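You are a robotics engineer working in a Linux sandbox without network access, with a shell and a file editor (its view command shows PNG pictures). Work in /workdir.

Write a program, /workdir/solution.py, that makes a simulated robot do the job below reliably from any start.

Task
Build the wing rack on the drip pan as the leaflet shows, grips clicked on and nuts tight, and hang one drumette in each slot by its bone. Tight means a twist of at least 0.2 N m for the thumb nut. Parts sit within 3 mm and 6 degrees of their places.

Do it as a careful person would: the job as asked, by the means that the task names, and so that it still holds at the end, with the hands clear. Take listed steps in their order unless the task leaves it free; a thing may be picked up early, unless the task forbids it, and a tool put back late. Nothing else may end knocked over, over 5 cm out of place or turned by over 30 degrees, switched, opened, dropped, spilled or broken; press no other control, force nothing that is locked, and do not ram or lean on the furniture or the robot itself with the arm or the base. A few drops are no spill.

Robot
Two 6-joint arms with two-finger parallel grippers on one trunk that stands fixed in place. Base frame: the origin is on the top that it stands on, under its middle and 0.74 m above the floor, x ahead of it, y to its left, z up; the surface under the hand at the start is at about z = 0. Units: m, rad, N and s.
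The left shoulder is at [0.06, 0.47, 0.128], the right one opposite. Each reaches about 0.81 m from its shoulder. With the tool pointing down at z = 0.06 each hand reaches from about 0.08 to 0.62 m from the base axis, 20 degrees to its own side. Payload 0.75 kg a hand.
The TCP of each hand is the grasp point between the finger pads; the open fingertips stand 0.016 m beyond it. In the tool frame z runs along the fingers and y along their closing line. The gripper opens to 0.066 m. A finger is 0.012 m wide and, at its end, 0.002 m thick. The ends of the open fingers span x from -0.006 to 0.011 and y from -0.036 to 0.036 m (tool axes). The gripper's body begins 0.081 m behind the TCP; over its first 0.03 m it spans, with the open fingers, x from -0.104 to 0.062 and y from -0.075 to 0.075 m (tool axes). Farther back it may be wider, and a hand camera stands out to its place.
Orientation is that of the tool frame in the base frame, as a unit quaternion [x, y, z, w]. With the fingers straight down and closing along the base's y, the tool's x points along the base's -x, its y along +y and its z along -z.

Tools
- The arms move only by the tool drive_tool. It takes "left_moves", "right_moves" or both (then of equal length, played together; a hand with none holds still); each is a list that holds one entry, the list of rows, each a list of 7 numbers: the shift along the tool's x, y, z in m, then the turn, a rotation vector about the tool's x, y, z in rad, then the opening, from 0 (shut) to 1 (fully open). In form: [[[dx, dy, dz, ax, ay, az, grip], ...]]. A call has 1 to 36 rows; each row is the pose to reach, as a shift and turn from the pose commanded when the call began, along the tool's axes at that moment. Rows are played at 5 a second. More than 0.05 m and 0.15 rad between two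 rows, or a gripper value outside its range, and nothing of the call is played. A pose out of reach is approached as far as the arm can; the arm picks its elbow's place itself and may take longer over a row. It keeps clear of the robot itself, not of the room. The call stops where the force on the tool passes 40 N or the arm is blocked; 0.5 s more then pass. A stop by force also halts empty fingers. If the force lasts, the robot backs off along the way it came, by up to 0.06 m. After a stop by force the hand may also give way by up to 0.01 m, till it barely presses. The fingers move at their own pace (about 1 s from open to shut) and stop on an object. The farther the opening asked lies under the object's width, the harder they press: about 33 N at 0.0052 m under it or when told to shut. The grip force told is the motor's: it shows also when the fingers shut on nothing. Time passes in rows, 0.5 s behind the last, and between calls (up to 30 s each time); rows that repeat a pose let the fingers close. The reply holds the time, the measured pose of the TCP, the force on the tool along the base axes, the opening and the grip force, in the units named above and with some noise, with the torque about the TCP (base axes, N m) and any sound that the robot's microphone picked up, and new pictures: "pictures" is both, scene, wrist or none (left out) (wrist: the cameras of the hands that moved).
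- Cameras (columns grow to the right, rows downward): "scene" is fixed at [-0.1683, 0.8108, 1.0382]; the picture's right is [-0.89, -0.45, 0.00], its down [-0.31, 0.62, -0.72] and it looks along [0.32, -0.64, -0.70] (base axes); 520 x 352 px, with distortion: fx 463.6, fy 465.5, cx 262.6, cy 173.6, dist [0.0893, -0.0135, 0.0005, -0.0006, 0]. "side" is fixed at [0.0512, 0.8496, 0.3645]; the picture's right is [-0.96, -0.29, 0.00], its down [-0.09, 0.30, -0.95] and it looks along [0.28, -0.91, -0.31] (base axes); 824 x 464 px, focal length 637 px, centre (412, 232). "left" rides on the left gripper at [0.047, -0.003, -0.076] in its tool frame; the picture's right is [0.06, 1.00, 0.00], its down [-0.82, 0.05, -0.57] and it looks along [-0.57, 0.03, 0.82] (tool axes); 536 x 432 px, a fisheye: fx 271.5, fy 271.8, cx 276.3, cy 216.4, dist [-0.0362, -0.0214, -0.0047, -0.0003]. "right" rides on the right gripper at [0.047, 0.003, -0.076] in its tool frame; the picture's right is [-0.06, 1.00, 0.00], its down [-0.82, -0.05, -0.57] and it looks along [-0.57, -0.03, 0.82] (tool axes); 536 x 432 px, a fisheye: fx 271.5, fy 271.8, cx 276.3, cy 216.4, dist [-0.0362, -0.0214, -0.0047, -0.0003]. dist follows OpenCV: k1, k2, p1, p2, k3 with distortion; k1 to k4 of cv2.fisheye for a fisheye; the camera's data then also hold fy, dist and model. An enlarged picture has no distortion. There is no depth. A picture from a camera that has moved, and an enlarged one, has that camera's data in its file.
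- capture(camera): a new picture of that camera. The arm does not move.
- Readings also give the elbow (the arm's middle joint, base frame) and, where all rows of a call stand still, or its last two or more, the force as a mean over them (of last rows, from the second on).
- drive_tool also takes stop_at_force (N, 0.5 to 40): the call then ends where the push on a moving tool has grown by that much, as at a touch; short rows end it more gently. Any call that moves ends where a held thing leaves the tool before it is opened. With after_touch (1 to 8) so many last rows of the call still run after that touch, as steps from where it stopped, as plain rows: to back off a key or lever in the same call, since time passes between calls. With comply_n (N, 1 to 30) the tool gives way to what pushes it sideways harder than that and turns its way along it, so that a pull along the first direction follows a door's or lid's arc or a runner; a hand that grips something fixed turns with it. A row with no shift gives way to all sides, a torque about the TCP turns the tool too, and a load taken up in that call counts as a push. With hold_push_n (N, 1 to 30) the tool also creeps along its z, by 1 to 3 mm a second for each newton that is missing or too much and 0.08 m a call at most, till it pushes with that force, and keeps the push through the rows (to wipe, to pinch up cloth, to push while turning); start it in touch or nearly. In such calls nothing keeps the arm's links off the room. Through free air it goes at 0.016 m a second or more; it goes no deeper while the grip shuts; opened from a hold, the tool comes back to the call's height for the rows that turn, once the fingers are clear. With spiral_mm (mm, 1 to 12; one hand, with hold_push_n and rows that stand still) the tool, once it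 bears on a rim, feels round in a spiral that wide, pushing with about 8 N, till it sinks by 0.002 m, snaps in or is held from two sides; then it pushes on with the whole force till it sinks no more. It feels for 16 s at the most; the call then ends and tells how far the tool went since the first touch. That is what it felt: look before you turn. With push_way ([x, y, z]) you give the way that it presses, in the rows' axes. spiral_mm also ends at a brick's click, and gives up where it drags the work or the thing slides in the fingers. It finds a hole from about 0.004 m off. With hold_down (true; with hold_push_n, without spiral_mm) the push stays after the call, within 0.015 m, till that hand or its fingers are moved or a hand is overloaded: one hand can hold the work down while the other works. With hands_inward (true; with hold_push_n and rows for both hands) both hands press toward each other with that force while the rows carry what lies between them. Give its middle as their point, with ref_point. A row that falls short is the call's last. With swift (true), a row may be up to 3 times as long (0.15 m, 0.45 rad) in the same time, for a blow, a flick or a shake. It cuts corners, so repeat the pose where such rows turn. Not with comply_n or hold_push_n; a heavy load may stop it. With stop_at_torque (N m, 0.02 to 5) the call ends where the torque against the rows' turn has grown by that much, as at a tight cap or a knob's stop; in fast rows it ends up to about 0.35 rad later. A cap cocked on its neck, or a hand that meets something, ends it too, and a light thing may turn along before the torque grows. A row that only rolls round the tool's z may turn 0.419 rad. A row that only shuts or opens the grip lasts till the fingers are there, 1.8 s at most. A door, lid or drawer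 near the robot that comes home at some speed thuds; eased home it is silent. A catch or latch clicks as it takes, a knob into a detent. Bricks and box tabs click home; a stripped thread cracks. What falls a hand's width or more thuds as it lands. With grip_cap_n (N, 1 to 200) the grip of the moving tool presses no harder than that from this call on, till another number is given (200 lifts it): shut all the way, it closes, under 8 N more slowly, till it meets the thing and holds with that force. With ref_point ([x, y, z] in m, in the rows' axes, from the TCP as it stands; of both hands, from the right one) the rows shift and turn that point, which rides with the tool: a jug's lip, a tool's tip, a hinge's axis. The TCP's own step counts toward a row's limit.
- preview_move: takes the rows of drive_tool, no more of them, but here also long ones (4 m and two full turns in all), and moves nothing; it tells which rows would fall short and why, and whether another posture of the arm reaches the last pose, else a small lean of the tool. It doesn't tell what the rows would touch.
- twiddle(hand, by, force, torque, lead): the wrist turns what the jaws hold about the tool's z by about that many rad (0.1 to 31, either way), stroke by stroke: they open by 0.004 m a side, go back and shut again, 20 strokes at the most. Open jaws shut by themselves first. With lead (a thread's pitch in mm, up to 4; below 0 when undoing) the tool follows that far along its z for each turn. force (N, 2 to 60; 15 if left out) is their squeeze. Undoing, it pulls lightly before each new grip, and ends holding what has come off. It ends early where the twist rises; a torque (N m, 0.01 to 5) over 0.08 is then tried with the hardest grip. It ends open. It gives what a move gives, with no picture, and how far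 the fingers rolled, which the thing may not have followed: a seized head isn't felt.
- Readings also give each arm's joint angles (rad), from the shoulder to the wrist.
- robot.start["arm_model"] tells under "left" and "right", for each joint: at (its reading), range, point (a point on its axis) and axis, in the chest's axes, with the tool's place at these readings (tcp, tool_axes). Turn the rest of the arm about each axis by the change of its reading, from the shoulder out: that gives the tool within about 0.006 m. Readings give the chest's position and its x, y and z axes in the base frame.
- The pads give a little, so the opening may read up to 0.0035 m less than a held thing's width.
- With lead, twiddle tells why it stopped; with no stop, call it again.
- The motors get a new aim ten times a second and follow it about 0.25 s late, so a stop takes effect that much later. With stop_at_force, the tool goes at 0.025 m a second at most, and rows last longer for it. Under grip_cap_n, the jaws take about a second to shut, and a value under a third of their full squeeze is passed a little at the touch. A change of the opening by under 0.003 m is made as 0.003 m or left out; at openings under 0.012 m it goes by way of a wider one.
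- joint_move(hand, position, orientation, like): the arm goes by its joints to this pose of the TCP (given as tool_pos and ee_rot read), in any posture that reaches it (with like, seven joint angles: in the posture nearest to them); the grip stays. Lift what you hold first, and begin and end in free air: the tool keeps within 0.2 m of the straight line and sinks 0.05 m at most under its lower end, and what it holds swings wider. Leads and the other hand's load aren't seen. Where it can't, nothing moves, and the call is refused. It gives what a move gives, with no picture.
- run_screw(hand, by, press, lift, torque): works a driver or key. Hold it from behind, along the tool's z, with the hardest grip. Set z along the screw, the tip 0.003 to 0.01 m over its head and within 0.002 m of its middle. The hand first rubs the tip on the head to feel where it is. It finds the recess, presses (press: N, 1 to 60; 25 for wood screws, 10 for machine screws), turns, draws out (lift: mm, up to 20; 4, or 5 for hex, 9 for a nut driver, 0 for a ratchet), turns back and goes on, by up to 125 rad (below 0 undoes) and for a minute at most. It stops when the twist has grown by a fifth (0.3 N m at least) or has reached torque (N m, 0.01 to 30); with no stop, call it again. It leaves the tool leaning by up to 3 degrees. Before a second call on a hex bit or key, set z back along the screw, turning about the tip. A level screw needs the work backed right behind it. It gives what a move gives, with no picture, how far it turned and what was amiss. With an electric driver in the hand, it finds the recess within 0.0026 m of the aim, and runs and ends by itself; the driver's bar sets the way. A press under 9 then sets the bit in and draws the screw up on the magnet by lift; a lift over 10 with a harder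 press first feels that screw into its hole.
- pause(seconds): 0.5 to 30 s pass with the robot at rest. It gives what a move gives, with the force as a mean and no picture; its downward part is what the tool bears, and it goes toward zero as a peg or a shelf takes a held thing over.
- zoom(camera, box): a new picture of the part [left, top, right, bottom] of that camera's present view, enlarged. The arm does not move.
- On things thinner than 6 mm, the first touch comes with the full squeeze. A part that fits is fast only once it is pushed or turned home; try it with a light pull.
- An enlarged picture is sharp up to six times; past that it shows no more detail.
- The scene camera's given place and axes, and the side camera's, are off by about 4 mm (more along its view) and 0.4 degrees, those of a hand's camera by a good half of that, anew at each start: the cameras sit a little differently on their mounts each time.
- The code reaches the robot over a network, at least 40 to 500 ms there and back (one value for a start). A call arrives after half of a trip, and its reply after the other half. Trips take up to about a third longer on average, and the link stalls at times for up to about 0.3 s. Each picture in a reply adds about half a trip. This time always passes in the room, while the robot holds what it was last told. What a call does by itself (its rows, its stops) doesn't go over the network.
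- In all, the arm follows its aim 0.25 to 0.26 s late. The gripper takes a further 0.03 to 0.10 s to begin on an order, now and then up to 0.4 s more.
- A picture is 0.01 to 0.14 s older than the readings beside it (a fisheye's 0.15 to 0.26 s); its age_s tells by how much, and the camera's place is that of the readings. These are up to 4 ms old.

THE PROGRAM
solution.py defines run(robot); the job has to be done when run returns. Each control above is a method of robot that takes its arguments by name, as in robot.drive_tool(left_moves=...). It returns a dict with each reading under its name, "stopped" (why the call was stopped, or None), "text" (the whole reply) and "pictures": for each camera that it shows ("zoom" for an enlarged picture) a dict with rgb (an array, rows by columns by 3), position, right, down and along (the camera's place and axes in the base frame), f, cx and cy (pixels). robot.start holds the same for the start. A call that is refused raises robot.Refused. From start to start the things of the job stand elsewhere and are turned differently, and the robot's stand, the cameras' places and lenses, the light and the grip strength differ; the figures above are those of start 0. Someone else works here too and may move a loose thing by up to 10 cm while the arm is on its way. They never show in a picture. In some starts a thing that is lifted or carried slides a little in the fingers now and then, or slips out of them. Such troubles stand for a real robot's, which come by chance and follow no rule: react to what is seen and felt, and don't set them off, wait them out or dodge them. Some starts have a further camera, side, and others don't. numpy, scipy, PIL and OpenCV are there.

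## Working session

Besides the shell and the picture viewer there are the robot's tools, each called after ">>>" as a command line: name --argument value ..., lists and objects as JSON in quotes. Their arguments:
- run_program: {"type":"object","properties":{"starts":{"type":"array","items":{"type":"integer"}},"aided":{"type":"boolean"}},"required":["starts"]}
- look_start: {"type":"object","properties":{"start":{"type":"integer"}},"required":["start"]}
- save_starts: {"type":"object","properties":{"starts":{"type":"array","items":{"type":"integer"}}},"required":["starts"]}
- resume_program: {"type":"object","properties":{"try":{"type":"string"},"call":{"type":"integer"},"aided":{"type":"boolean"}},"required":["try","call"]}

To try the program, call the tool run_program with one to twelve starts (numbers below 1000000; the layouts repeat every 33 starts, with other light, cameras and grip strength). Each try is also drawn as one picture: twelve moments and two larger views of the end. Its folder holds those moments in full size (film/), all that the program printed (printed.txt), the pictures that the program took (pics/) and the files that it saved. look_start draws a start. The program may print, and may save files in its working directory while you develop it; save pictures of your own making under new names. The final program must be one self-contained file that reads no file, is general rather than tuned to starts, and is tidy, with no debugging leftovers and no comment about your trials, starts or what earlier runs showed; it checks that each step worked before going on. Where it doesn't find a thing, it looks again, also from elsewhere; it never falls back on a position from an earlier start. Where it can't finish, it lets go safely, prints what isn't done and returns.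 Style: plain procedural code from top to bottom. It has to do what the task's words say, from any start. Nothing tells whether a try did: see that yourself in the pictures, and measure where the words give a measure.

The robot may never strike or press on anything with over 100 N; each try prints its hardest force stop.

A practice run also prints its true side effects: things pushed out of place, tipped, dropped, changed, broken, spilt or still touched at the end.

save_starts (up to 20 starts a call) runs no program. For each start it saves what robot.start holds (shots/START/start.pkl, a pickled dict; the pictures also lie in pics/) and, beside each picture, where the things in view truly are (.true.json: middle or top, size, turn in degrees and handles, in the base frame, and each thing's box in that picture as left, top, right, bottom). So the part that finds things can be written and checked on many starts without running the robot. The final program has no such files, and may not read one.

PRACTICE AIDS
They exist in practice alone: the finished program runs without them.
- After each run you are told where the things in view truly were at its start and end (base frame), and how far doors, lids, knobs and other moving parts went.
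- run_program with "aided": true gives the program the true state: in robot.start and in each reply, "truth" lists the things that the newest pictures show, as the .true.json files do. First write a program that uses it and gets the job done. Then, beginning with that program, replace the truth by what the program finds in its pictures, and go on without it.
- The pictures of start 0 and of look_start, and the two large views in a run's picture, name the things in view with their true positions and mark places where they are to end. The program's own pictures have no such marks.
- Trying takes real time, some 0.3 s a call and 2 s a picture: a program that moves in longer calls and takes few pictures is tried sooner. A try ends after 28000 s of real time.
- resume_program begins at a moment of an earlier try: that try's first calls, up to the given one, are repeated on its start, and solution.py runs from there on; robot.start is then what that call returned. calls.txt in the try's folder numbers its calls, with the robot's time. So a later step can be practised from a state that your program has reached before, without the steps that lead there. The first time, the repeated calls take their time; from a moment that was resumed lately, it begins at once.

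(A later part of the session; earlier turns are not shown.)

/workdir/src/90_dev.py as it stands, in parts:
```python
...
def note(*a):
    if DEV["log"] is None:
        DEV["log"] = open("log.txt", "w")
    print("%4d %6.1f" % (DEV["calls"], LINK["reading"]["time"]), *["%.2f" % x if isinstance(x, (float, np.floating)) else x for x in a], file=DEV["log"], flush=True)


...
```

```bash
cd /workdir && sed -n 1700,2130p solution.py
```

```text
                    + hold(14.5, 4, 18, (34, 25), ENDS, offsets=(0, -20, 20), rolls=(18, -18), cost=4)
                    + hold(9, 1, 18, (32, 24), ENDS, offsets=(0, -20, 20), rolls=(90, -90)),
                    cup=hold(18, 7, 45, (62, 54), ALL_ROUND, ANY_PITCH),
                    post=[grasp for height in (90, 72, 45, 20)
                          for grasp in hold(height, 4, 16, (34, 25), SIDES, ANY_PITCH)],
                    plate=[],
                    nut=hold(10.7, 6, 26.2, (42, 35), ALL_ROUND, ANY_PITCH)
                    + hold(12.7, 3, 26.2, (42, 35), ALL_ROUND, cost=1)
                    + hold(8, 3, 26.2, (42,), ALL_ROUND, range(120, 241, 10)),
                    drumette=hold(75.7, 4.5, 18, (38, 29), ALL_ROUND, ANY_PITCH)
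                    + hold(19, 6, 34.5, (54, 45), NEARLY_ENDS, ANY_PITCH, cost=2, force=3)
                    + hold(20, 6, 37, (56, 48), NEARLY_ENDS, ANY_PITCH, rolls=(25, -25), cost=3, force=3)
                    + hold(20, 6, 41, (58, 52), NEARLY_ENDS, ANY_PITCH, rolls=(45, -45), cost=4, force=3))
# the yaws at which each kind looks the same
SYMMETRY = dict(grip=ENDS, cup=ALL_ROUND, post=SIDES, plate=ENDS, nut=ALL_ROUND, drumette=ALL_ROUND)
# the leans (about x and y, in degrees) from which a kind falls back on its foot
RIGHTING = dict(grip=((40, 0), (-40, 0)), cup=((0, 15), (0, 30)), nut=((0, 10), (0, 20)))


def plan_move(thing, start, goals, grasps, lift, suits=None):
    """The hand, grasp and goal that take a thing from start most easily, or None. Goals are (pose, cost)."""
    ignore = [one for one in THINGS if one is thing or one["seat"] and thing["name"] == "pan"]
    things, known, options = {hand: surroundings(hand, ignore, alone=True) for hand in HANDS}, {}, []

    def cost_of(hand, pose, width, crowding=False):
        key = hand, width, crowding, (np.r_[pose[0] * 10, pose[1].ravel()].round(3) + 0.0).tobytes()
        if key not in known:
            known[key] = (crowding_cost(pose, width, things[hand], lift) if crowding
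                          else posture_cost(hand, pose, width, lift))
        return known[key]

    for hand, grasp in product(HANDS, grasps):
        first = compose(start, grasp["pose"])
        if first[1][2, 2] < -0.4 and abs(first[1][2, 1]) < 0.5:
            tried = sum(plan["hand"] == hand and norm(plan["grasp"]["pose"][1] - grasp["pose"][1]) < 0.4
                        for plan in thing["tried"])
            cost = grasp["cost"] + cost_of(hand, first, grasp["opening"]) + tried * (tried + 1)
            for goal, extra in goals if cost < np.inf else ():
                last = compose(goal, grasp["pose"])
                if suits is None or suits(last):
                    options.append(dict(cost=cost + extra + cost_of(hand, last, grasp["release"]), thing=thing,
                                        hand=hand, grasp=grasp, goal=goal, goals=goals, place=None, first=first,
                                        last=last))
    return cheapest(options, lambda plan: cost_of(plan["hand"], plan["first"], plan["grasp"]["opening"], True)
                    + cost_of(plan["hand"], plan["last"], plan["grasp"]["release"], True))


def free_spots(thing, lying=False):
    """Level points well apart, on the rack or the bare table, with room for a thing and the fingers round it."""
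    if thing["name"] == "plate":
        return [thing["home"][0]]
    others = [one for one in THINGS if one is not thing and one["value"] is not None and not one["hand"]]
    depots = [seat_pose(place)[0] for place in DEPOTS[bool(seated("plate"))].get(thing["name"], ())]
    spots = [depot for depot in depots if all(one["seat"] or norm(one["value"][0] - depot) > 0.05 for one in others)]
    points = TABLE[::6, ::6][area((0.08, 0.46), (-0.42, 0.42))[::6, ::6]]
    placed = [(one["value"], PAN_BULK if one["name"] == "pan" else one["shape"]) for one in others]
    room = np.min([((points + 0.005 * UP) @ planes[:, :3].T + planes[:, 3]).max(1)
                   for pose, shape in placed + FIXTURES for _, planes, _, _ in solids_of(None, pose, shape)], axis=0)
    sizes = np.abs(thing["shape"]["bulk"] - thing["shape"]["middle"]).max(0)
    for k in np.argsort(-room):
        if room[k] > max(sizes[0] + 0.02, sizes[2] * lying) and all(norm(points[k] - spot) > 0.08 for spot in spots):
            spots.append(points[k])
    return spots


def resting_goals(thing, spots):
    """The (pose, cost) in which a thing may be let go on these (point, cost) so that it comes to stand upright."""
    leans = [(0, 0), *(RIGHTING.get(thing["name"], ()) if tilt_of(pose_of(thing)[1]) > 40 * DEG else ())]
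    yaws = heading(thing) + np.array(ENDS if thing["name"] == "plate" else ALL_ROUND) * DEG
    return [(resting(thing["shape"], spin(yaw) @ turn(np.array([*lean, 0]) * DEG), point), cost + norm(lean) / 15)
            for (point, cost), yaw, lean in product(spots, yaws, leans)]


def lying_goals(thing, on_side):
    """The (pose, cost) in which a fallen thing may be laid down: best with its top toward an arm, to stand it up."""
    goals, (pos, lying) = [], thing["value"]
    if on_side and tilt_of(lying) > 135 * DEG:
        lying = tilted(0, 90 * DEG)
    for point, yaw in product(free_spots(thing, lying=True), ALL_ROUND):
        rot, arm = spin(yaw * DEG) @ lying, min((shoulder(hand) - point for hand in HANDS), key=norm)
        cost = 3 - 3 * rot[:, 2] @ unit(flat(arm)) + 20 * abs(norm(arm) - 0.42)
        if on_side or norm(point - pos) > 0.06:
            goals.append((resting(thing["shape"], rot, point), cost))
    return goals


# ---------------------------------------------------------------- taking things up and setting them down

IN_HAND = np.array([0.8 * MM, 0.5 * MM, 0.8 * MM, 0.7 * DEG, 1.0 * DEG, 0.7 * DEG])
SLIPPED = np.array([4 * MM, 0.5 * MM, 4 * MM, 1 * DEG, 8 * DEG, 1.5 * DEG])


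def refit(views, things, guesses, need=None):
    """As fit_best; a drumette first gets the oval shape that suits these views best."""
    def share(shape):
        thing["shape"] = shape
        return match(views, [thing])[0]["share"]

    thing = things[0]
    if thing["name"] == "drumette":
        set_thing(thing, *guesses[0], thing["hand"])
        thing["shape"] = max(OVAL_DRUMETTES, key=share)
    return fit_best(views, things, guesses, need_of(thing) + 0.12, need)


def guesses_in_hand(thing):
    """A held thing is where it was, or it has slid or pivoted between the pads."""
    pos, rot = thing["value"]
    pivots = [turn([0, angle * DEG, 0]) for angle in (15, -15, 30, -30)]
    down = unit(-tool_pose(thing["hand"])[1][2] * [1, 0, 1])
    slides = [slide * MM * down for slide in range(7, 44 if thing["name"] == "post" else 15, 7)]
    poses = [(pos, rot)] + [(pos + shift, rot) for shift in slides + [(7 * MM, 0, 0), (-7 * MM, 0, 0)]]
    poses += [(PAD + pivot @ (pos - PAD), pivot @ rot) for pivot in pivots]
    return [((pos, rot), IN_HAND)] + [(pose, SLIPPED) for pose in poses]


def top_of(thing):
    return outline_of(thing)[:, 2].max()


def hover(hand, thing, grasp):
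    """Go to where the open fingers stand well over a thing."""
    park(other(hand))
    ARM[hand]["grip"] = max(grasp["opening"] / FULL_OPENING, 0.8)
    pose = compose(pose_of(thing), grasp["pose"])
    travel(hand, backed_off(pose, top_of(thing) - pose[0][2] + 0.05))


def examine(hand, thing):
    """See from close by exactly how a thing stands."""
    pose, (_, z, _, turned) = thing["value"], STANDING[thing["name"]][:4]
    views = [wide_view(hand) if thing["name"] in ("plate", "pan") else close_view(hand, outline_of(thing), 22)]
    if thing["name"] == "pan":
        carry_along(3)
        seen = fit(views, [thing], 0.3)
        carry_along()
    else:
        seen = refit(views, [thing], [(pose, spread(4, min(z, 1.2), max(turned, 3), lean)) for lean in (0.4, 2.5)])
    if not seen or norm(thing["value"][0] - pose[0]) > 0.015 or not looks_right(views[0], thing):
        raise lose(thing)


def seize(hand, thing, grasp):
    """Come down on a thing and shut the fingers on it."""
    pose = compose(pose_of(thing), grasp["pose"])
    ARM[hand]["grip"] = grasp["opening"] / FULL_OPENING
    move(hand, backed_off(pose, min(top_of(thing) - pose[0][2] + 0.02, 0.03)))
    miss = settle(hand, 1.5 * MM)
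    if miss[2] > -0.011:
        move(hand, pose, 0.005)
        miss = settle(hand, 0.9 * MM, 1.5 * MM)
    pos, rot = compose(inverse(tool_pose(hand)), pose_of(thing))
    if norm(miss) < 0.006:
        set_grip(hand, 0, grip_cap_n=grasp["force"])
    if not grasp["width"] - 0.005 < opening(hand) < grasp["width"] + 0.003:
        set_grip(hand, grasp["opening"])
        move(hand, backed_off(pose, top_of(thing) - pose[0][2] + 0.04))
        raise Trouble(f"the fingers missed the {thing['name']}") if thing["seat"] else lose(thing)
    centred, square_on = inverse(grasp["pose"])
    pitched = turn(turn_vector(rot @ square_on.T) * [0, 1, 0])
    set_thing(thing, ([pos[0], centred[1], pos[2]], pitched @ square_on), IN_HAND, hand)
    thing["width"] = opening(hand)


def take(plan):
    hand, thing = plan["hand"], plan["thing"]
    thing.update(plan=plan, threaded=False)
    thing["tried"].append(plan)
    hover(hand, thing, plan["grasp"])
    examine(hand, thing)
    seize(hand, thing, plan["grasp"])


def tool_for(thing, goal):
    return compose(goal, inverse(thing["value"]))


def let_go(hand):
    """Open a little and draw the hand clear. A thing that has entered its place counts as seated till it is seen."""
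    thing = held_by(hand)
    thing["seat"] = thing["plan"]["place"] if engaged(thing) else None
    set_thing(thing, pose_of(thing), spread(1.5, 1, 1.5, 1))
    press(hand, 0)
    set_grip(hand, thing["plan"]["grasp"]["release"])
    pos, rot = aim_of(hand)
    if abs(rot[2, 1]) > 0.6:
        move(hand, (pos - 0.03 * unit(flat(rot[:, 2])), rot), 0.006)
    move(hand, backed_off(aim_of(hand), max(top_of(thing) - pos[2], 0) + 0.045))
    ARM[hand]["grip"] = 1.0


def put_away(hand, goals=()):
    """Set the held thing down at the easiest of these (pose, cost) or on any free spot; upright, if it can be."""
    thing = held_by(hand)
    width, things, spots = thing["plan"]["grasp"]["release"], surroundings(hand, alone=True), free_spots(thing)
    goals = [*goals, *resting_goals(thing, [(spot, 6) for spot in spots])]
    for look in (True, False):
        poses = [(tool_for(thing, goal), cost) for goal, cost in goals]
        for spot, yaw in product(spots, ALL_ROUND):
            pos, rot = tool_for(thing, resting(thing["shape"], pointing_down(yaw * DEG) @ thing["value"][1], spot))
            poses.append((raised((pos, rot), max(0.02 - pos[2], 0)), 20))
        best = cheapest([dict(pose=pose, cost=cost + posture_cost(hand, pose, width, 0.02)) for pose, cost in poses],
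                        lambda option: crowding_cost(option["pose"], width, things, 0.02), np.inf)
        if not best:
            raise Trouble(f"there is no room to set the {thing['name']} down")
        travel(hand, raised(best["pose"], 0.02))
        if look:
            refit([close_view(hand, outline_of(thing), 40)], [thing], guesses_in_hand(thing), 0.3)
    move(hand, raised(best["pose"], 0.004), 0.008)
    settle(hand, 1.5 * MM, 2 * MM)
    rise(hand, -0.004, 0.003)
    press(hand, 2)
    let_go(hand)
    thing["inspected"] = tilt_of(thing["value"][1]) < 5 * DEG


# ---------------------------------------------------------------- places on the pan

# how far a fitted part may stand from its drawn place
SEAT_PLAY = dict(grip=spread(0.7, 0.5, 1, 1), cup=spread(0.7, 0.5, 0, 0.2), post=spread(0.25, 0.6, 0.7, 0.5),
                 plate=spread(1, 0.7, 0.4, 0.3), nut=spread(1, 1, 0, 0.5), drumette=spread(2, 1.5, 0, 3))
# how high over its place each kind enters it
DEPTH = dict(grip=(RIB_TOP - TAB_TOP) * MM, cup=(RING_TOP - PAN_FLOOR) * MM, post=(SOCKET_TOP - PAN_FLOOR) * MM,
             plate=(STUD_TOP - SHOULDER) * MM, nut=(STUD_TOP - SHOULDER - PLATE_TOP) * MM, drumette=18 * MM)


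def seat(x=0.0, y=0.0, z=0.0):
    """A place on the pan, in mm."""
    return np.array([x, y, z]) * MM, np.eye(3)


# where things may be set down between two grasps, before the plate is on and after
PAN_DEPOTS = [seat(x, y, PAN_FLOOR) for x in (-75, 75) for y in (-42, 42)]
DEPOTS = dict(grip=PAN_DEPOTS, cup=PAN_DEPOTS), dict(nut=[seat(x, 0, RACK_TOP) for x in (-92, 92)])


def seat_pose(place):
    return compose(named("pan")[0]["value"], place)


def occupant(name, place):
    return next((thing for thing in seated(name) if norm(thing["seat"][0] - place[0]) < MM), None)


def carry_along(shift=0.0):
    """Allow for a shift of the pan by so many mm, and put the fitted parts where that leaves them."""
    pan, cov = named("pan")[0], BELIEF["cov"]
    loosen(pan, spread(shift, 0.02 * shift, shift / 3, 0.01 * shift))
    for thing in THINGS:
        if thing["seat"] and not thing["hand"]:
            thing["value"] = seat_pose(thing["seat"])
            lever = twists_of(pan["value"][0] - thing["value"][0], np.eye(3))
            cov[thing["index"], :] = lever @ cov[pan["index"], :]
            cov[:, thing["index"]] = cov[:, pan["index"]] @ lever.T
            loosen(thing, SEAT_PLAY[thing["name"]])


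def bearers(name, place):
    """The parts that this kind rests on, or that show best where those are."""
    if name == "nut":
        return [post for post in seated("post") if norm(flat(post["seat"][0] - place[0])) < 0.01] + seated("plate")
    return seated("plate") if name == "drumette" else (seated("post") if name == "plate" else []) + named("pan")


def target(name, place):
    """The pose of a place, as the parts that bear it truly stand."""
    parts = bearers(name, place)
    base = parts[-1]
    pos, rot = compose(base["value"], compose(inverse(base["seat"]), place) if base["seat"] else place)
    tips = sorted((spot_on(post, z=STUD_TOP * MM) for post in parts[:-1]), key=lambda tip: tip[0])
    if len(tips) == 2:
        rot = spin(bearing(tips[1] - tips[0]) - heading(base)) @ rot
    return (flat(np.mean(tips, axis=0)) + pos * UP if tips else pos), rot


def off_target(thing, place):
    """How far a thing is from a place, along the pan's axes."""
    return (pose_of(thing)[0] - target(thing["name"], place)[0]) @ named("pan")[0]["value"][1]


def engaged(thing):
    """Whether a thing has entered the place that it is meant for."""
    if not thing["plan"]["place"]:
        return False
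    off = off_target(thing, thing["plan"]["place"])
    return thing["clicked"] or thing["threaded"] or norm(off[:2]) < 0.015 and off[2] < DEPTH[thing["name"]] - 0.003


def find_pan():
    """Find the pan anew, and with it all that is fitted to it."""
    pan, views = named("pan")[0], []
    pose, pan["lost"] = (flat(pan["value"][0]), spin(heading(pan))), False
    for view in views_round(pose[0]):
        views.append(view)
        set_thing(pan, pose, spread(1))
        carry_along(10)
        near_by = fit(views[-2:], [pan] + seated("plate"), 0.33)
        if near_by or len(views) > 2 and not spot([pan], views, around(pose[0], 0.15)):
            return carry_along()
        set_thing(pan, pose, spread(10))
    raise Trouble("the pan is not to be seen")


def side_views(hand):
    """Both ends of the rack, seen from beside it."""
    views = []
    for x in (-90, 90):
        middle = seat_pose(seat(x, 0, 110))[0]
        views.append(look_from(hand, middle, bearing(middle - shoulder(hand)), 0.29, 35 * DEG, 20 * DEG))
        views += [close_view(hand, np.vstack([outline_of(post, low=0.07), spot_on(post, z=0.185)]), 25)
                  for post in seated("post")]
    return views


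def sight(thing, place, views, shift=4):
    """See exactly how the held thing and its place stand."""
    parts = bearers(thing["name"], place)
    carry_along(shift)
    if not fit(views, parts[-1:], 0.3):
        raise lose(named("pan")[0])
    carry_along(0.5)
    if not any(refit(views, [thing, *some], guesses_in_hand(thing), 0.28) for some in (parts, parts[-1:])):
        raise Trouble(f"the {thing['name']} does not show between the fingers")


def take_aim(hand, thing, place, height):
    """Hold the thing at this height over a place, and look at both."""
    name = thing["name"]
    pos, rot = raised(tool_for(thing, target(name, place)), height)
    if name == "plate":
        travel(hand, (pos, rot))
        views = [wide_view(hand)] + side_views(other(hand))
    elif name == "drumette":
        travel(hand, (pos, rot))
        views = [wide_view(hand), close_view(hand, outline_of(thing), 40)]
    else:
        travel(hand, (pos - 0.015 * unit(flat(rot[:, 0])), rot))
        patch = seat_pose(place)[0] + prism(square(0.02), DEPTH[name])
        views = [wide_view(hand), close_view(hand, np.vstack([outline_of(thing, high=0.03), patch]))]
    sight(thing, place, views)
    if spare_reach(hand, tool_for(thing, target(name, place))) < -0.002:
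        raise Trouble(f"the {name} cannot be brought to its place as it is held")


def bring(hand, thing, place, height, step, rest=0):
    """Move the held thing straight to this height over a place. Tells how high over it the thing then is."""
    move(hand, raised(tool_for(thing, target(thing["name"], place)), height), step, rest)
    return off_target(thing, place)[2]


def dip(hand, thing, place):
    """Bring the held thing down on the mouth of its place. Tells whether it went in."""
    depth = DEPTH[thing["name"]]
    press(hand, 0)
    bring(hand, thing, place, depth + 0.005, 0.006)
    settle(hand, 0.6 * MM, 2 * MM, thing["value"][0], 0.003 if thing["name"] == "plate" else 0.009)
    if bring(hand, thing, place, depth - 0.006, 0.003, rest=1) > depth - 0.003:
        press(hand, 4)
        if not engaged(thing):
            jiggle(hand)
    return engaged(thing)


def astray(thing, place):
    """Whether the hand has been led so far aside that the thing cannot be in its place."""
    return norm(off_target(thing, place)[:2]) > 0.0045


def sink(hand, thing, place, stop):
    """Lower the held thing step by step to the height stop, as long as it follows. Tells whether it did."""
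    height, aim = off_target(thing, place)[2], np.inf
    while aim > stop:
        aim = max(height - 0.009, stop)
        height = bring(hand, thing, place, aim, 0.004)
        if height > aim + 0.006 or astray(thing, place):
            return False
    return True


def jiggle(hand):
    """Shake the hand gently, so that what it holds finds its way past an edge."""
    pos, rot = aim_of(hand)
    waves = np.sin(np.outer(np.linspace(0, 2 * np.pi, 25), (1, 3, 2))) * (2 * MM, 1.5 * MM, 2.5 * DEG)
    follow(hand, [(pos + [x, y, 0], spin(yaw) @ rot) for x, y, yaw in waves], rest=1)


def lower_into(hand, thing, place, force, stop=0.0, short=0.003):
    """Lower the held thing into its place, down to the height stop or at most short of it, and press it there."""
    depth = DEPTH[thing["name"]]
    for _ in range(3):
        take_aim(hand, thing, place, depth + (0.055 if thing["name"] == "plate" else 0.018))
        entered = any(dip(hand, thing, place) for _ in range(2))
        if entered and not sink(hand, thing, place, stop) and not astray(thing, place):
            jiggle(hand)
            sink(hand, thing, place, stop)
        if entered and not astray(thing, place):
            press(hand, force)
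            if thing["clicked"] or off_target(thing, place)[2] < stop + short:
                return
        press(hand, 0)
        bring(hand, thing, place, depth + 0.012, 0.005)
    raise Trouble(f"the {thing['name']} does not go into its place")


def look_at_place(thing):
    """Find a seated thing at its place, from over it and if need be from other sides."""
    name, hand, place = thing["name"], thing["plan"]["hand"], thing["seat"]
    support, turned = bearers(name, place)[-1:], STANDING[name][3] / 2
    off = flat(thing["value"][0] - target(name, place)[0])
    carry_along()
    hover(hand, thing, thing["plan"]["grasp"])
    for swing in (0, 0.9, -0.9):
        middle = flat(middle_of(thing)) + top_of(thing) * UP
        yaw = bearing(middle - shoulder(hand)) + swing
        views = [look_from(hand, middle, yaw, 0.19, 15 * DEG, 5 * DEG) if swing else wide_view(hand)]
        carry_along(8 if swing else 4)
        if name != "plate":
            fit(views, support, 0.3)
            views.append(close_view(hand, outline_of(thing), 25))
        pose = target(name, place)
        guesses = [(pose, spread(3, 0.8 if name == "drumette" else 2, turned, 1.5)),
                   (raised(pose, DEPTH[name] / 3), spread(5, 5, turned, 4)),
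                   ((pose[0] + off, pose[1]), spread(5, 2, turned, 4))]
        if refit(views, [thing] + support * (name != "plate"), guesses, 0.3) and looks_right(views[0], thing):
            return
    raise lose(thing)


# ---------------------------------------------------------------- fitting each kind

THREAD, THREAD_PITCH = 6.7 * MM, 1 * MM
```

```bash
cd /workdir && sed -n 2130,2480p solution.py
```

```text
THREAD, THREAD_PITCH = 6.7 * MM, 1 * MM


def click_on(hand, grip, place):
    lower_into(hand, grip, place, 24, short=0.006)
    for force in (31, 37):
        if not grip["clicked"]:
            press(hand, force)


def set_in_ring(hand, cup, place):
    lower_into(hand, cup, place, 6, short=0.004)


def plug_in(hand, post, place):
    lower_into(hand, post, place, 12, short=0.022)


def lay_on_posts(hand, plate, place):
    lower_into(hand, plate, place, 5)


def start_on_stud(hand, nut, place):
    lower_into(hand, nut, place, 3, stop=THREAD)
    press(hand, 0)
    run_down(hand, nut, 30, 0.41, 10)


def run_down(hand, nut, angle, step, force):
    """Turn the held nut on its stud by about this angle, stroke by stroke. Tells whether it got snug."""
    grasp, place, nut["threaded"] = nut["plan"]["grasp"], nut["plan"]["place"], True
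    pose = compose((pose_of(nut)[0], target("nut", place)[1]), grasp["pose"])
    height, width = max(off_target(nut, place)[2], 0), grasp["width"] + 0.012
    things = surroundings(hand, [one for one in THINGS if one["seat"]])
    half = next((half for half in np.arange(1.4, 0.6, -0.1) if abs(roll_of(hand, pose)) + half < 2.95 and all(
        clearance(turned_by(pose, way * half), width, things) > 0.012 for way in (1, -1))), 0.6)
    for stroke in range(round(angle / (2 * half))):
        roll(hand, -2 * half if stroke else -half, width)
        move(hand, turned_by(raised(pose, -min(stroke * half / np.pi * THREAD_PITCH, height)), -half), 0.005)
        settle(hand, 1.5 * MM, 3 * MM, roll=0.05)
        stopped = roll(hand, 2 * half, 0, step, grip_cap_n=force, stop_at_torque=0.2)
        if stopped:
            return "torque" in stopped
    return False


def twist_on(hand):
    return LINK["reading"][hand + "_wrist_torque"][2]


def twist_home(hand, friction, least):
    """Twist the held nut on in small steps. Tells whether it has twice withstood the least twist."""
    twists, stopped = [], None
    press(hand, 5)
    while len(twists) < 10 and sum(twist > 0.34 for twist in twists) < 2 and not stopped:
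        stopped = roll(hand, 0.09, 0, 0.04)
        twists.append(twist_on(hand) - friction)
    return sum(twist > least for twist in twists) >= 2


def hang(hand, drumette, place):
    """Slide the bone into its slot from the side."""
    def out(distance):
        return place[0] + [0, distance * np.sign(place[0][1]), 0], place[1]

    take_aim(hand, drumette, out(0.05), 0.07)
    for _ in range(2):
        bring(hand, drumette, out(0.05), 0.01, 0.015)
        bring(hand, drumette, out(0.028), 0.01, 0.01)
        settle(hand, 1.2 * MM, 2.5 * MM, neck_in_hand(drumette))
        if slide_home(hand, drumette, place, 0.01):
            return
    bring(hand, drumette, out(0.05), 0.01, 0.01)
    raise Trouble("the bone does not go into its slot")


def neck_in_hand(drumette):
    return drumette["value"][0] + drumette["value"][1][:, 2] * 0.064


def slide_home(hand, drumette, place, lift):
    """Slide the bone to its slot's end and lower the knuckle as far as the fingers allow. Tells whether it is in."""
    bring(hand, drumette, place, lift, 0.006, rest=1)
    sight(drumette, place, [wide_view(hand), close_view(hand, outline_of(drumette, low=0.03), 40)], shift=2)
    if norm(off_target(drumette, place)[:2]) > 0.008:
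        return False
    goal = target("drumette", place)
    room = lowest_of(tool_for(drumette, goal), fingers_shape(29)) - goal[0][2] - KNUCKLE * MM
    bring(hand, drumette, place, max(0.0015 - room, 0.001), 0.004)
    settle(hand, 1.0 * MM, 2 * MM, neck_in_hand(drumette))
    return True


def push_deeper(drumette):
    """Take a drumette that hangs short of its place by the top of its knuckle, and slide it home."""
    hand, grasp = drumette["plan"]["hand"], drumette["plan"]["grasp"]
    hover(hand, drumette, grasp)
    seize(hand, drumette, dict(grasp, pose=raised(grasp["pose"], 0.007)))
    rise(hand, 0.004, 0.003)
    drumette["pushes"] += 1
    slide_home(hand, drumette, drumette["seat"], 0.004)
    let_go(hand)


def from_outside(pose):
    """The fingers close along the rack, and the hand's camera is on the side away from it."""
    return (pose[1][:, 0] @ named("pan")[0]["value"][1][:, 1]) * np.sign(on_pan(pose[0])[1]) > 0.75


# per kind: how it is fitted, which tool poses suit that, and how high over its place it may be seen afterwards
FITTING = dict(grip=(click_on, None, 1.5 * MM),
               cup=(set_in_ring, None, 2.5 * MM),
               post=(plug_in, None, 2.5 * MM),
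               plate=(lay_on_posts, None, 2.5 * MM),
               nut=(start_on_stud, lambda pose: pose[1][0, 0] < -0.8, THREAD + 3 * MM),
               drumette=(hang, from_outside, 4 * MM))


# ---------------------------------------------------------------- the steps of the leaflet
# Each step makes one try from whatever state it meets, and tells whether its aim is reached.

def candidates(name, place):
    """The loose things that may go to this place, each found and looked at: those on the pan, the nearest, the rest."""
    loose = [thing for thing in named(name) if not thing["seat"]]
    for thing in loose:
        if thing["lost"] or thing["value"] is None or not (thing["inspected"] or inspect(thing)):
            find_again(thing)
    if name == "drumette":
        loose = sorted(loose, key=lambda thing: -thing["value"][0][1] * np.sign(place[0][1]))[:(len(loose) - 1) % 6 + 1]
    loose.sort(key=lambda thing: norm(thing["value"][0] - seat_pose(place)[0]))
    inside = [(np.abs(on_pan(middle_of(thing)))[:2] < (0.16, 0.095)).all() for thing in loose]
    beside = [thing for thing, within in zip(loose, inside) if not within]
    return [thing for thing, within in zip(loose, inside) if within], beside[:2], beside[2:]


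def first_moves(name, loose, place):
    """For these loose things, the first moves of the ways to the place. Such a move may end on a free spot."""
    def direct(thing, start):
        plan = plan_move(thing, start, goals, GRASPS[name], lift, FITTING[name][1])
        return plan and dict(plan, place=(place[0], named("pan")[0]["value"][1].T @ plan["goal"][1]))

    release, lift = raised(place, 0.008 if name == "drumette" else 0), DEPTH[name] + 0.006
    goals = [(seat_pose(turned_by(release, yaw * DEG)), 0) for yaw in SYMMETRY[name]]
    plans = [direct(thing, thing["value"]) for thing in loose]
    for thing in loose if all(not plan or plan["cost"] > 6 for plan in plans) else ():
        onward = [(spot, direct(thing, (spot, np.eye(3)))) for spot in free_spots(thing)]
        spots = [(spot, plan["cost"] + 2) for spot, plan in onward if plan]
        plans.append(plan_move(thing, thing["value"], resting_goals(thing, spots), SPARE_GRASPS[name], lift))
    for on_side, tilt in ((True, 60), (False, 135)):
        if not any(plans):
            plans = [plan_move(thing, thing["value"], lying_goals(thing, on_side), SPARE_GRASPS[name], lift)
                     for thing in loose if tilt_of(thing["value"][1]) > tilt * DEG]
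    return [plan for plan in plans if plan]


def plan_route(name, place):
    """The easiest first move that brings a thing of this kind on its way to the place."""
    groups = candidates(name, place)
    for loose in groups:
        plans = first_moves(name, loose, place)
        if plans:
            return min(plans, key=lambda plan: plan["cost"])
    for thing in sum(groups, []):
        thing["inspected"] = False
    raise Trouble(f"no {name} can be taken hold of")


def sits_right(thing):
    """Whether a seated thing is seen where it belongs."""
    name, place = thing["name"], thing["seat"]
    look_at_place(thing)
    off, lean = off_target(thing, place), tilt_of(target(name, place)[1].T @ thing["value"][1])
    if name == "drumette":
        off, lean = off + (thing["value"][1][:, 2] - UP) @ named("pan")[0]["value"][1] * 0.06, 0
    return norm(off[:2]) < (6 if thing["pushes"] > 1 else 3) * MM and off[2] < FITTING[name][2] and lean < 4.5 * DEG


def install(name, place):
    """Bring a thing of this kind to its place."""
    thing = occupant(name, place)
    if not thing:
        plan = plan_route(name, place)
        hand, thing = plan["hand"], plan["thing"]
        take(plan)
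        lift_out(hand, DEPTH[name] + 0.006)
        if not plan["place"]:
            put_away(hand, plan["goals"])
            thing["tried"].pop()
            return False
        FITTING[name][0](hand, thing, plan["place"])
        let_go(hand)
        if not thing["seat"]:
            raise lose(thing)
    if thing["clicked"] or sits_right(thing):
        return True
    if name == "drumette" and engaged(thing):
        push_deeper(thing)
    else:
        thing.update(seat=None, inspected=False)
    return False


def screw_down(place):
    """Start a nut on its stud, then with fresh grips turn it snug and tight."""
    snug, least = False, 0.27
    for _ in range(10):
        if not install("nut", place):
            return False
        nut = occupant("nut", place)
        hand, down = nut["plan"]["hand"], off_target(nut, place)[2] < 3.8 * MM
        for angle in (-0.3, 0.3) if snug else ():
            roll(hand, angle, FULL_OPENING)
        friction = twist_on(hand)
        seize(hand, nut, nut["plan"]["grasp"])
        if snug:
            tight, snug, least = twist_home(hand, friction, least), False, max(least - 0.03, 0.21)
        else:
            tight, snug = False, run_down(hand, nut, 13, 0.12, 200)
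        let_go(hand)
        if tight and down:
            return True
    return False


def working_place(pan):
    """The pose of the pan, near its present one, in which the arms reach all of the rack best."""
    pos, yaw = pan["value"][0], heading(pan)
    things = [(pose_of(one), one["shape"]) for one in THINGS
              if one["value"] is not None and one is not pan and not one["seat"]] + FIXTURES
    free = min(least_gap([(pan["value"], PAN_BULK)], things), 0.008)

    def worth(pose):
        far, near, middle = (pose[0] + pose[1] @ [x * MM, 0, 0.15] for x in (SOCKET_X, -SOCKET_X, 0))
        margins = [max(spare_reach(hand, (far, pointing_down(0))) - 0.006 * (hand == "left") for hand in HANDS),
                   spare_reach("right", (far, pointing_down(90 * DEG, 25 * DEG))),
                   spare_reach("left", (middle, pointing_down(0, 20 * DEG))), norm(near[:2]) - 0.11]
        return min(*margins, 0.015) - 0.05 * abs(pose[0][1] - pos[1]) - 0.02 * abs(bearing(pose[1][:, 0]))

    poses = [(np.array([x, pos[1] + dy, 0]), spin(yaw + change)) for x in np.arange(0.225, 0.28, 0.005)
             for dy in np.arange(-0.06, 0.041, 0.005) for change in np.arange(-12, 13, 2) * DEG]
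    for goal in sorted(poses, key=worth, reverse=True):
        way = [(pos + share * (goal[0] - pos), spin(yaw + share * (bearing(goal[1][:, 0]) - yaw)))
               for share in (1, 0.75, 0.5, 0.25)]
        if all(least_gap([(pose, PAN_BULK)], things) >= free - MM for pose in way):
            return goal
    raise Trouble("there is no room to draw the pan nearer")


def draw_pan_nearer():
    """Slide the pan by its ring to where both posts are in reach from straight above."""
    pan = named("pan")[0]
    goal = working_place(pan)
    plan = plan_move(pan, pan["value"], [(goal, 0)], GRASPS["pan"], 0.025)
    if not plan:
        raise Trouble("the pan cannot be taken hold of")
    hand = plan["hand"]
    take(plan)
    for _ in range(4):
        miss, (pos, rot) = flat(goal[0] - pose_of(pan)[0]), aim_of(hand)
        if norm(miss) > 2 * MM:
            move(hand, (pos + miss, spin(bearing(goal[1][:, 0]) - heading(pan)) @ rot), 0.006)
    pos, rot = tool_pose(hand)
    move(hand, (flat(pos) + aim_of(hand)[0] * UP, rot), 0.005)
    let_go(hand)
    set_thing(pan, (flat(pan["value"][0]), spin(heading(pan))), spread(1, 0.2, 2))
    rise(hand, 0.06)
    examine(hand, pan)
    return norm(pan["value"][0] - goal[0]) < 0.008


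def steps():
    drumettes = [(f"{hand} drumette {k + 1}",
                  seat((2.5 - k) * SLOT_PITCH, side_of(hand) * SLOT_SEAT, RACK_TOP - KNUCKLE))
                 for hand in HANDS for k in range(6)]
    return ([("finding the parts", survey)]
            + [(f"grip {k + 1}", install, "grip", seat(0, y, TAB_TOP)) for k, y in enumerate((-RIB_Y, RIB_Y))]
            + [("steam cup", install, "cup", seat(0, 0, PAN_FLOOR)), ("drawing the pan into reach", draw_pan_nearer)]
            + [(f"post {k + 1}", install, "post", seat(x, 0, PAN_FLOOR)) for k, x in enumerate((-SOCKET_X, SOCKET_X))]
            + [("plate", install, "plate", seat(0, 0, PLATE_FOOT))]
            + [(f"nut {k + 1}", screw_down, seat(x, 0, RACK_TOP)) for k, x in enumerate((-SOCKET_X, SOCKET_X))]
            + [(label, install, "drumette", place) for label, place in drumettes]
            + [(f"last look at {label}", install, "drumette", place) for label, place in drumettes])


def recover():
    """After trouble: get the hands empty and clear, and know where the pan is."""
    call("pause", seconds=1)
    for hand in HANDS:
        thing = held_by(hand)
        if thing and (thing["name"] == "pan" or engaged(thing)):
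            thing["lost"] = thing["name"] == "pan"
            let_go(hand)
        elif slipped_out(hand):
            lose(thing)
            let_go(hand)
        elif thing:
            press(hand, 0)
            lift_out(hand, 0.02)
        elif clearance(aim_of(hand), opening(hand), surroundings(hand, alone=True)) < 0.01:
            set_grip(hand, opening(hand) + 0.008)
            move(hand, backed_off(aim_of(hand), 0.05))
    if named("pan")[0]["lost"]:
        find_pan()
    for hand in filter(held_by, HANDS):
        put_away(hand)


def accomplish(step, *details):
    """Try a step until it has worked. Tells whether it has."""
    troubled = False
    for thing in THINGS:
        thing["tried"] = []
    for _ in range(10):
        try:
            if troubled:
                recover()
            troubled = False
            if step(*details):
                return True
        except (Trouble, ValueError) as trouble:
            print("Trouble:", trouble)
            troubled = True
    return False


def stand_clear():
    recover()
    for hand in HANDS:
        park(hand)
    return True


def work_through(pending):
    for label, *step in list(pending):
        if not accomplish(*step):
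            break
        pending.pop(0)
    if not accomplish(stand_clear):
        print("The hands could not be drawn clear.")
    if pending:
        print("Not done:", ", ".join(label for label, *_ in pending))
    else:
        print("The rack is built and all twelve drumettes hang.")


def run(robot):
    set_up(robot)
    work_through(steps())
```

```bash
cd /workdir && cp -r src src_bak12 && cp solution.py final_a.txt && grep -c "note(" solution.py; grep -n "open(\|import os\|pickle\|truth" solution.py
```

```text
0
```

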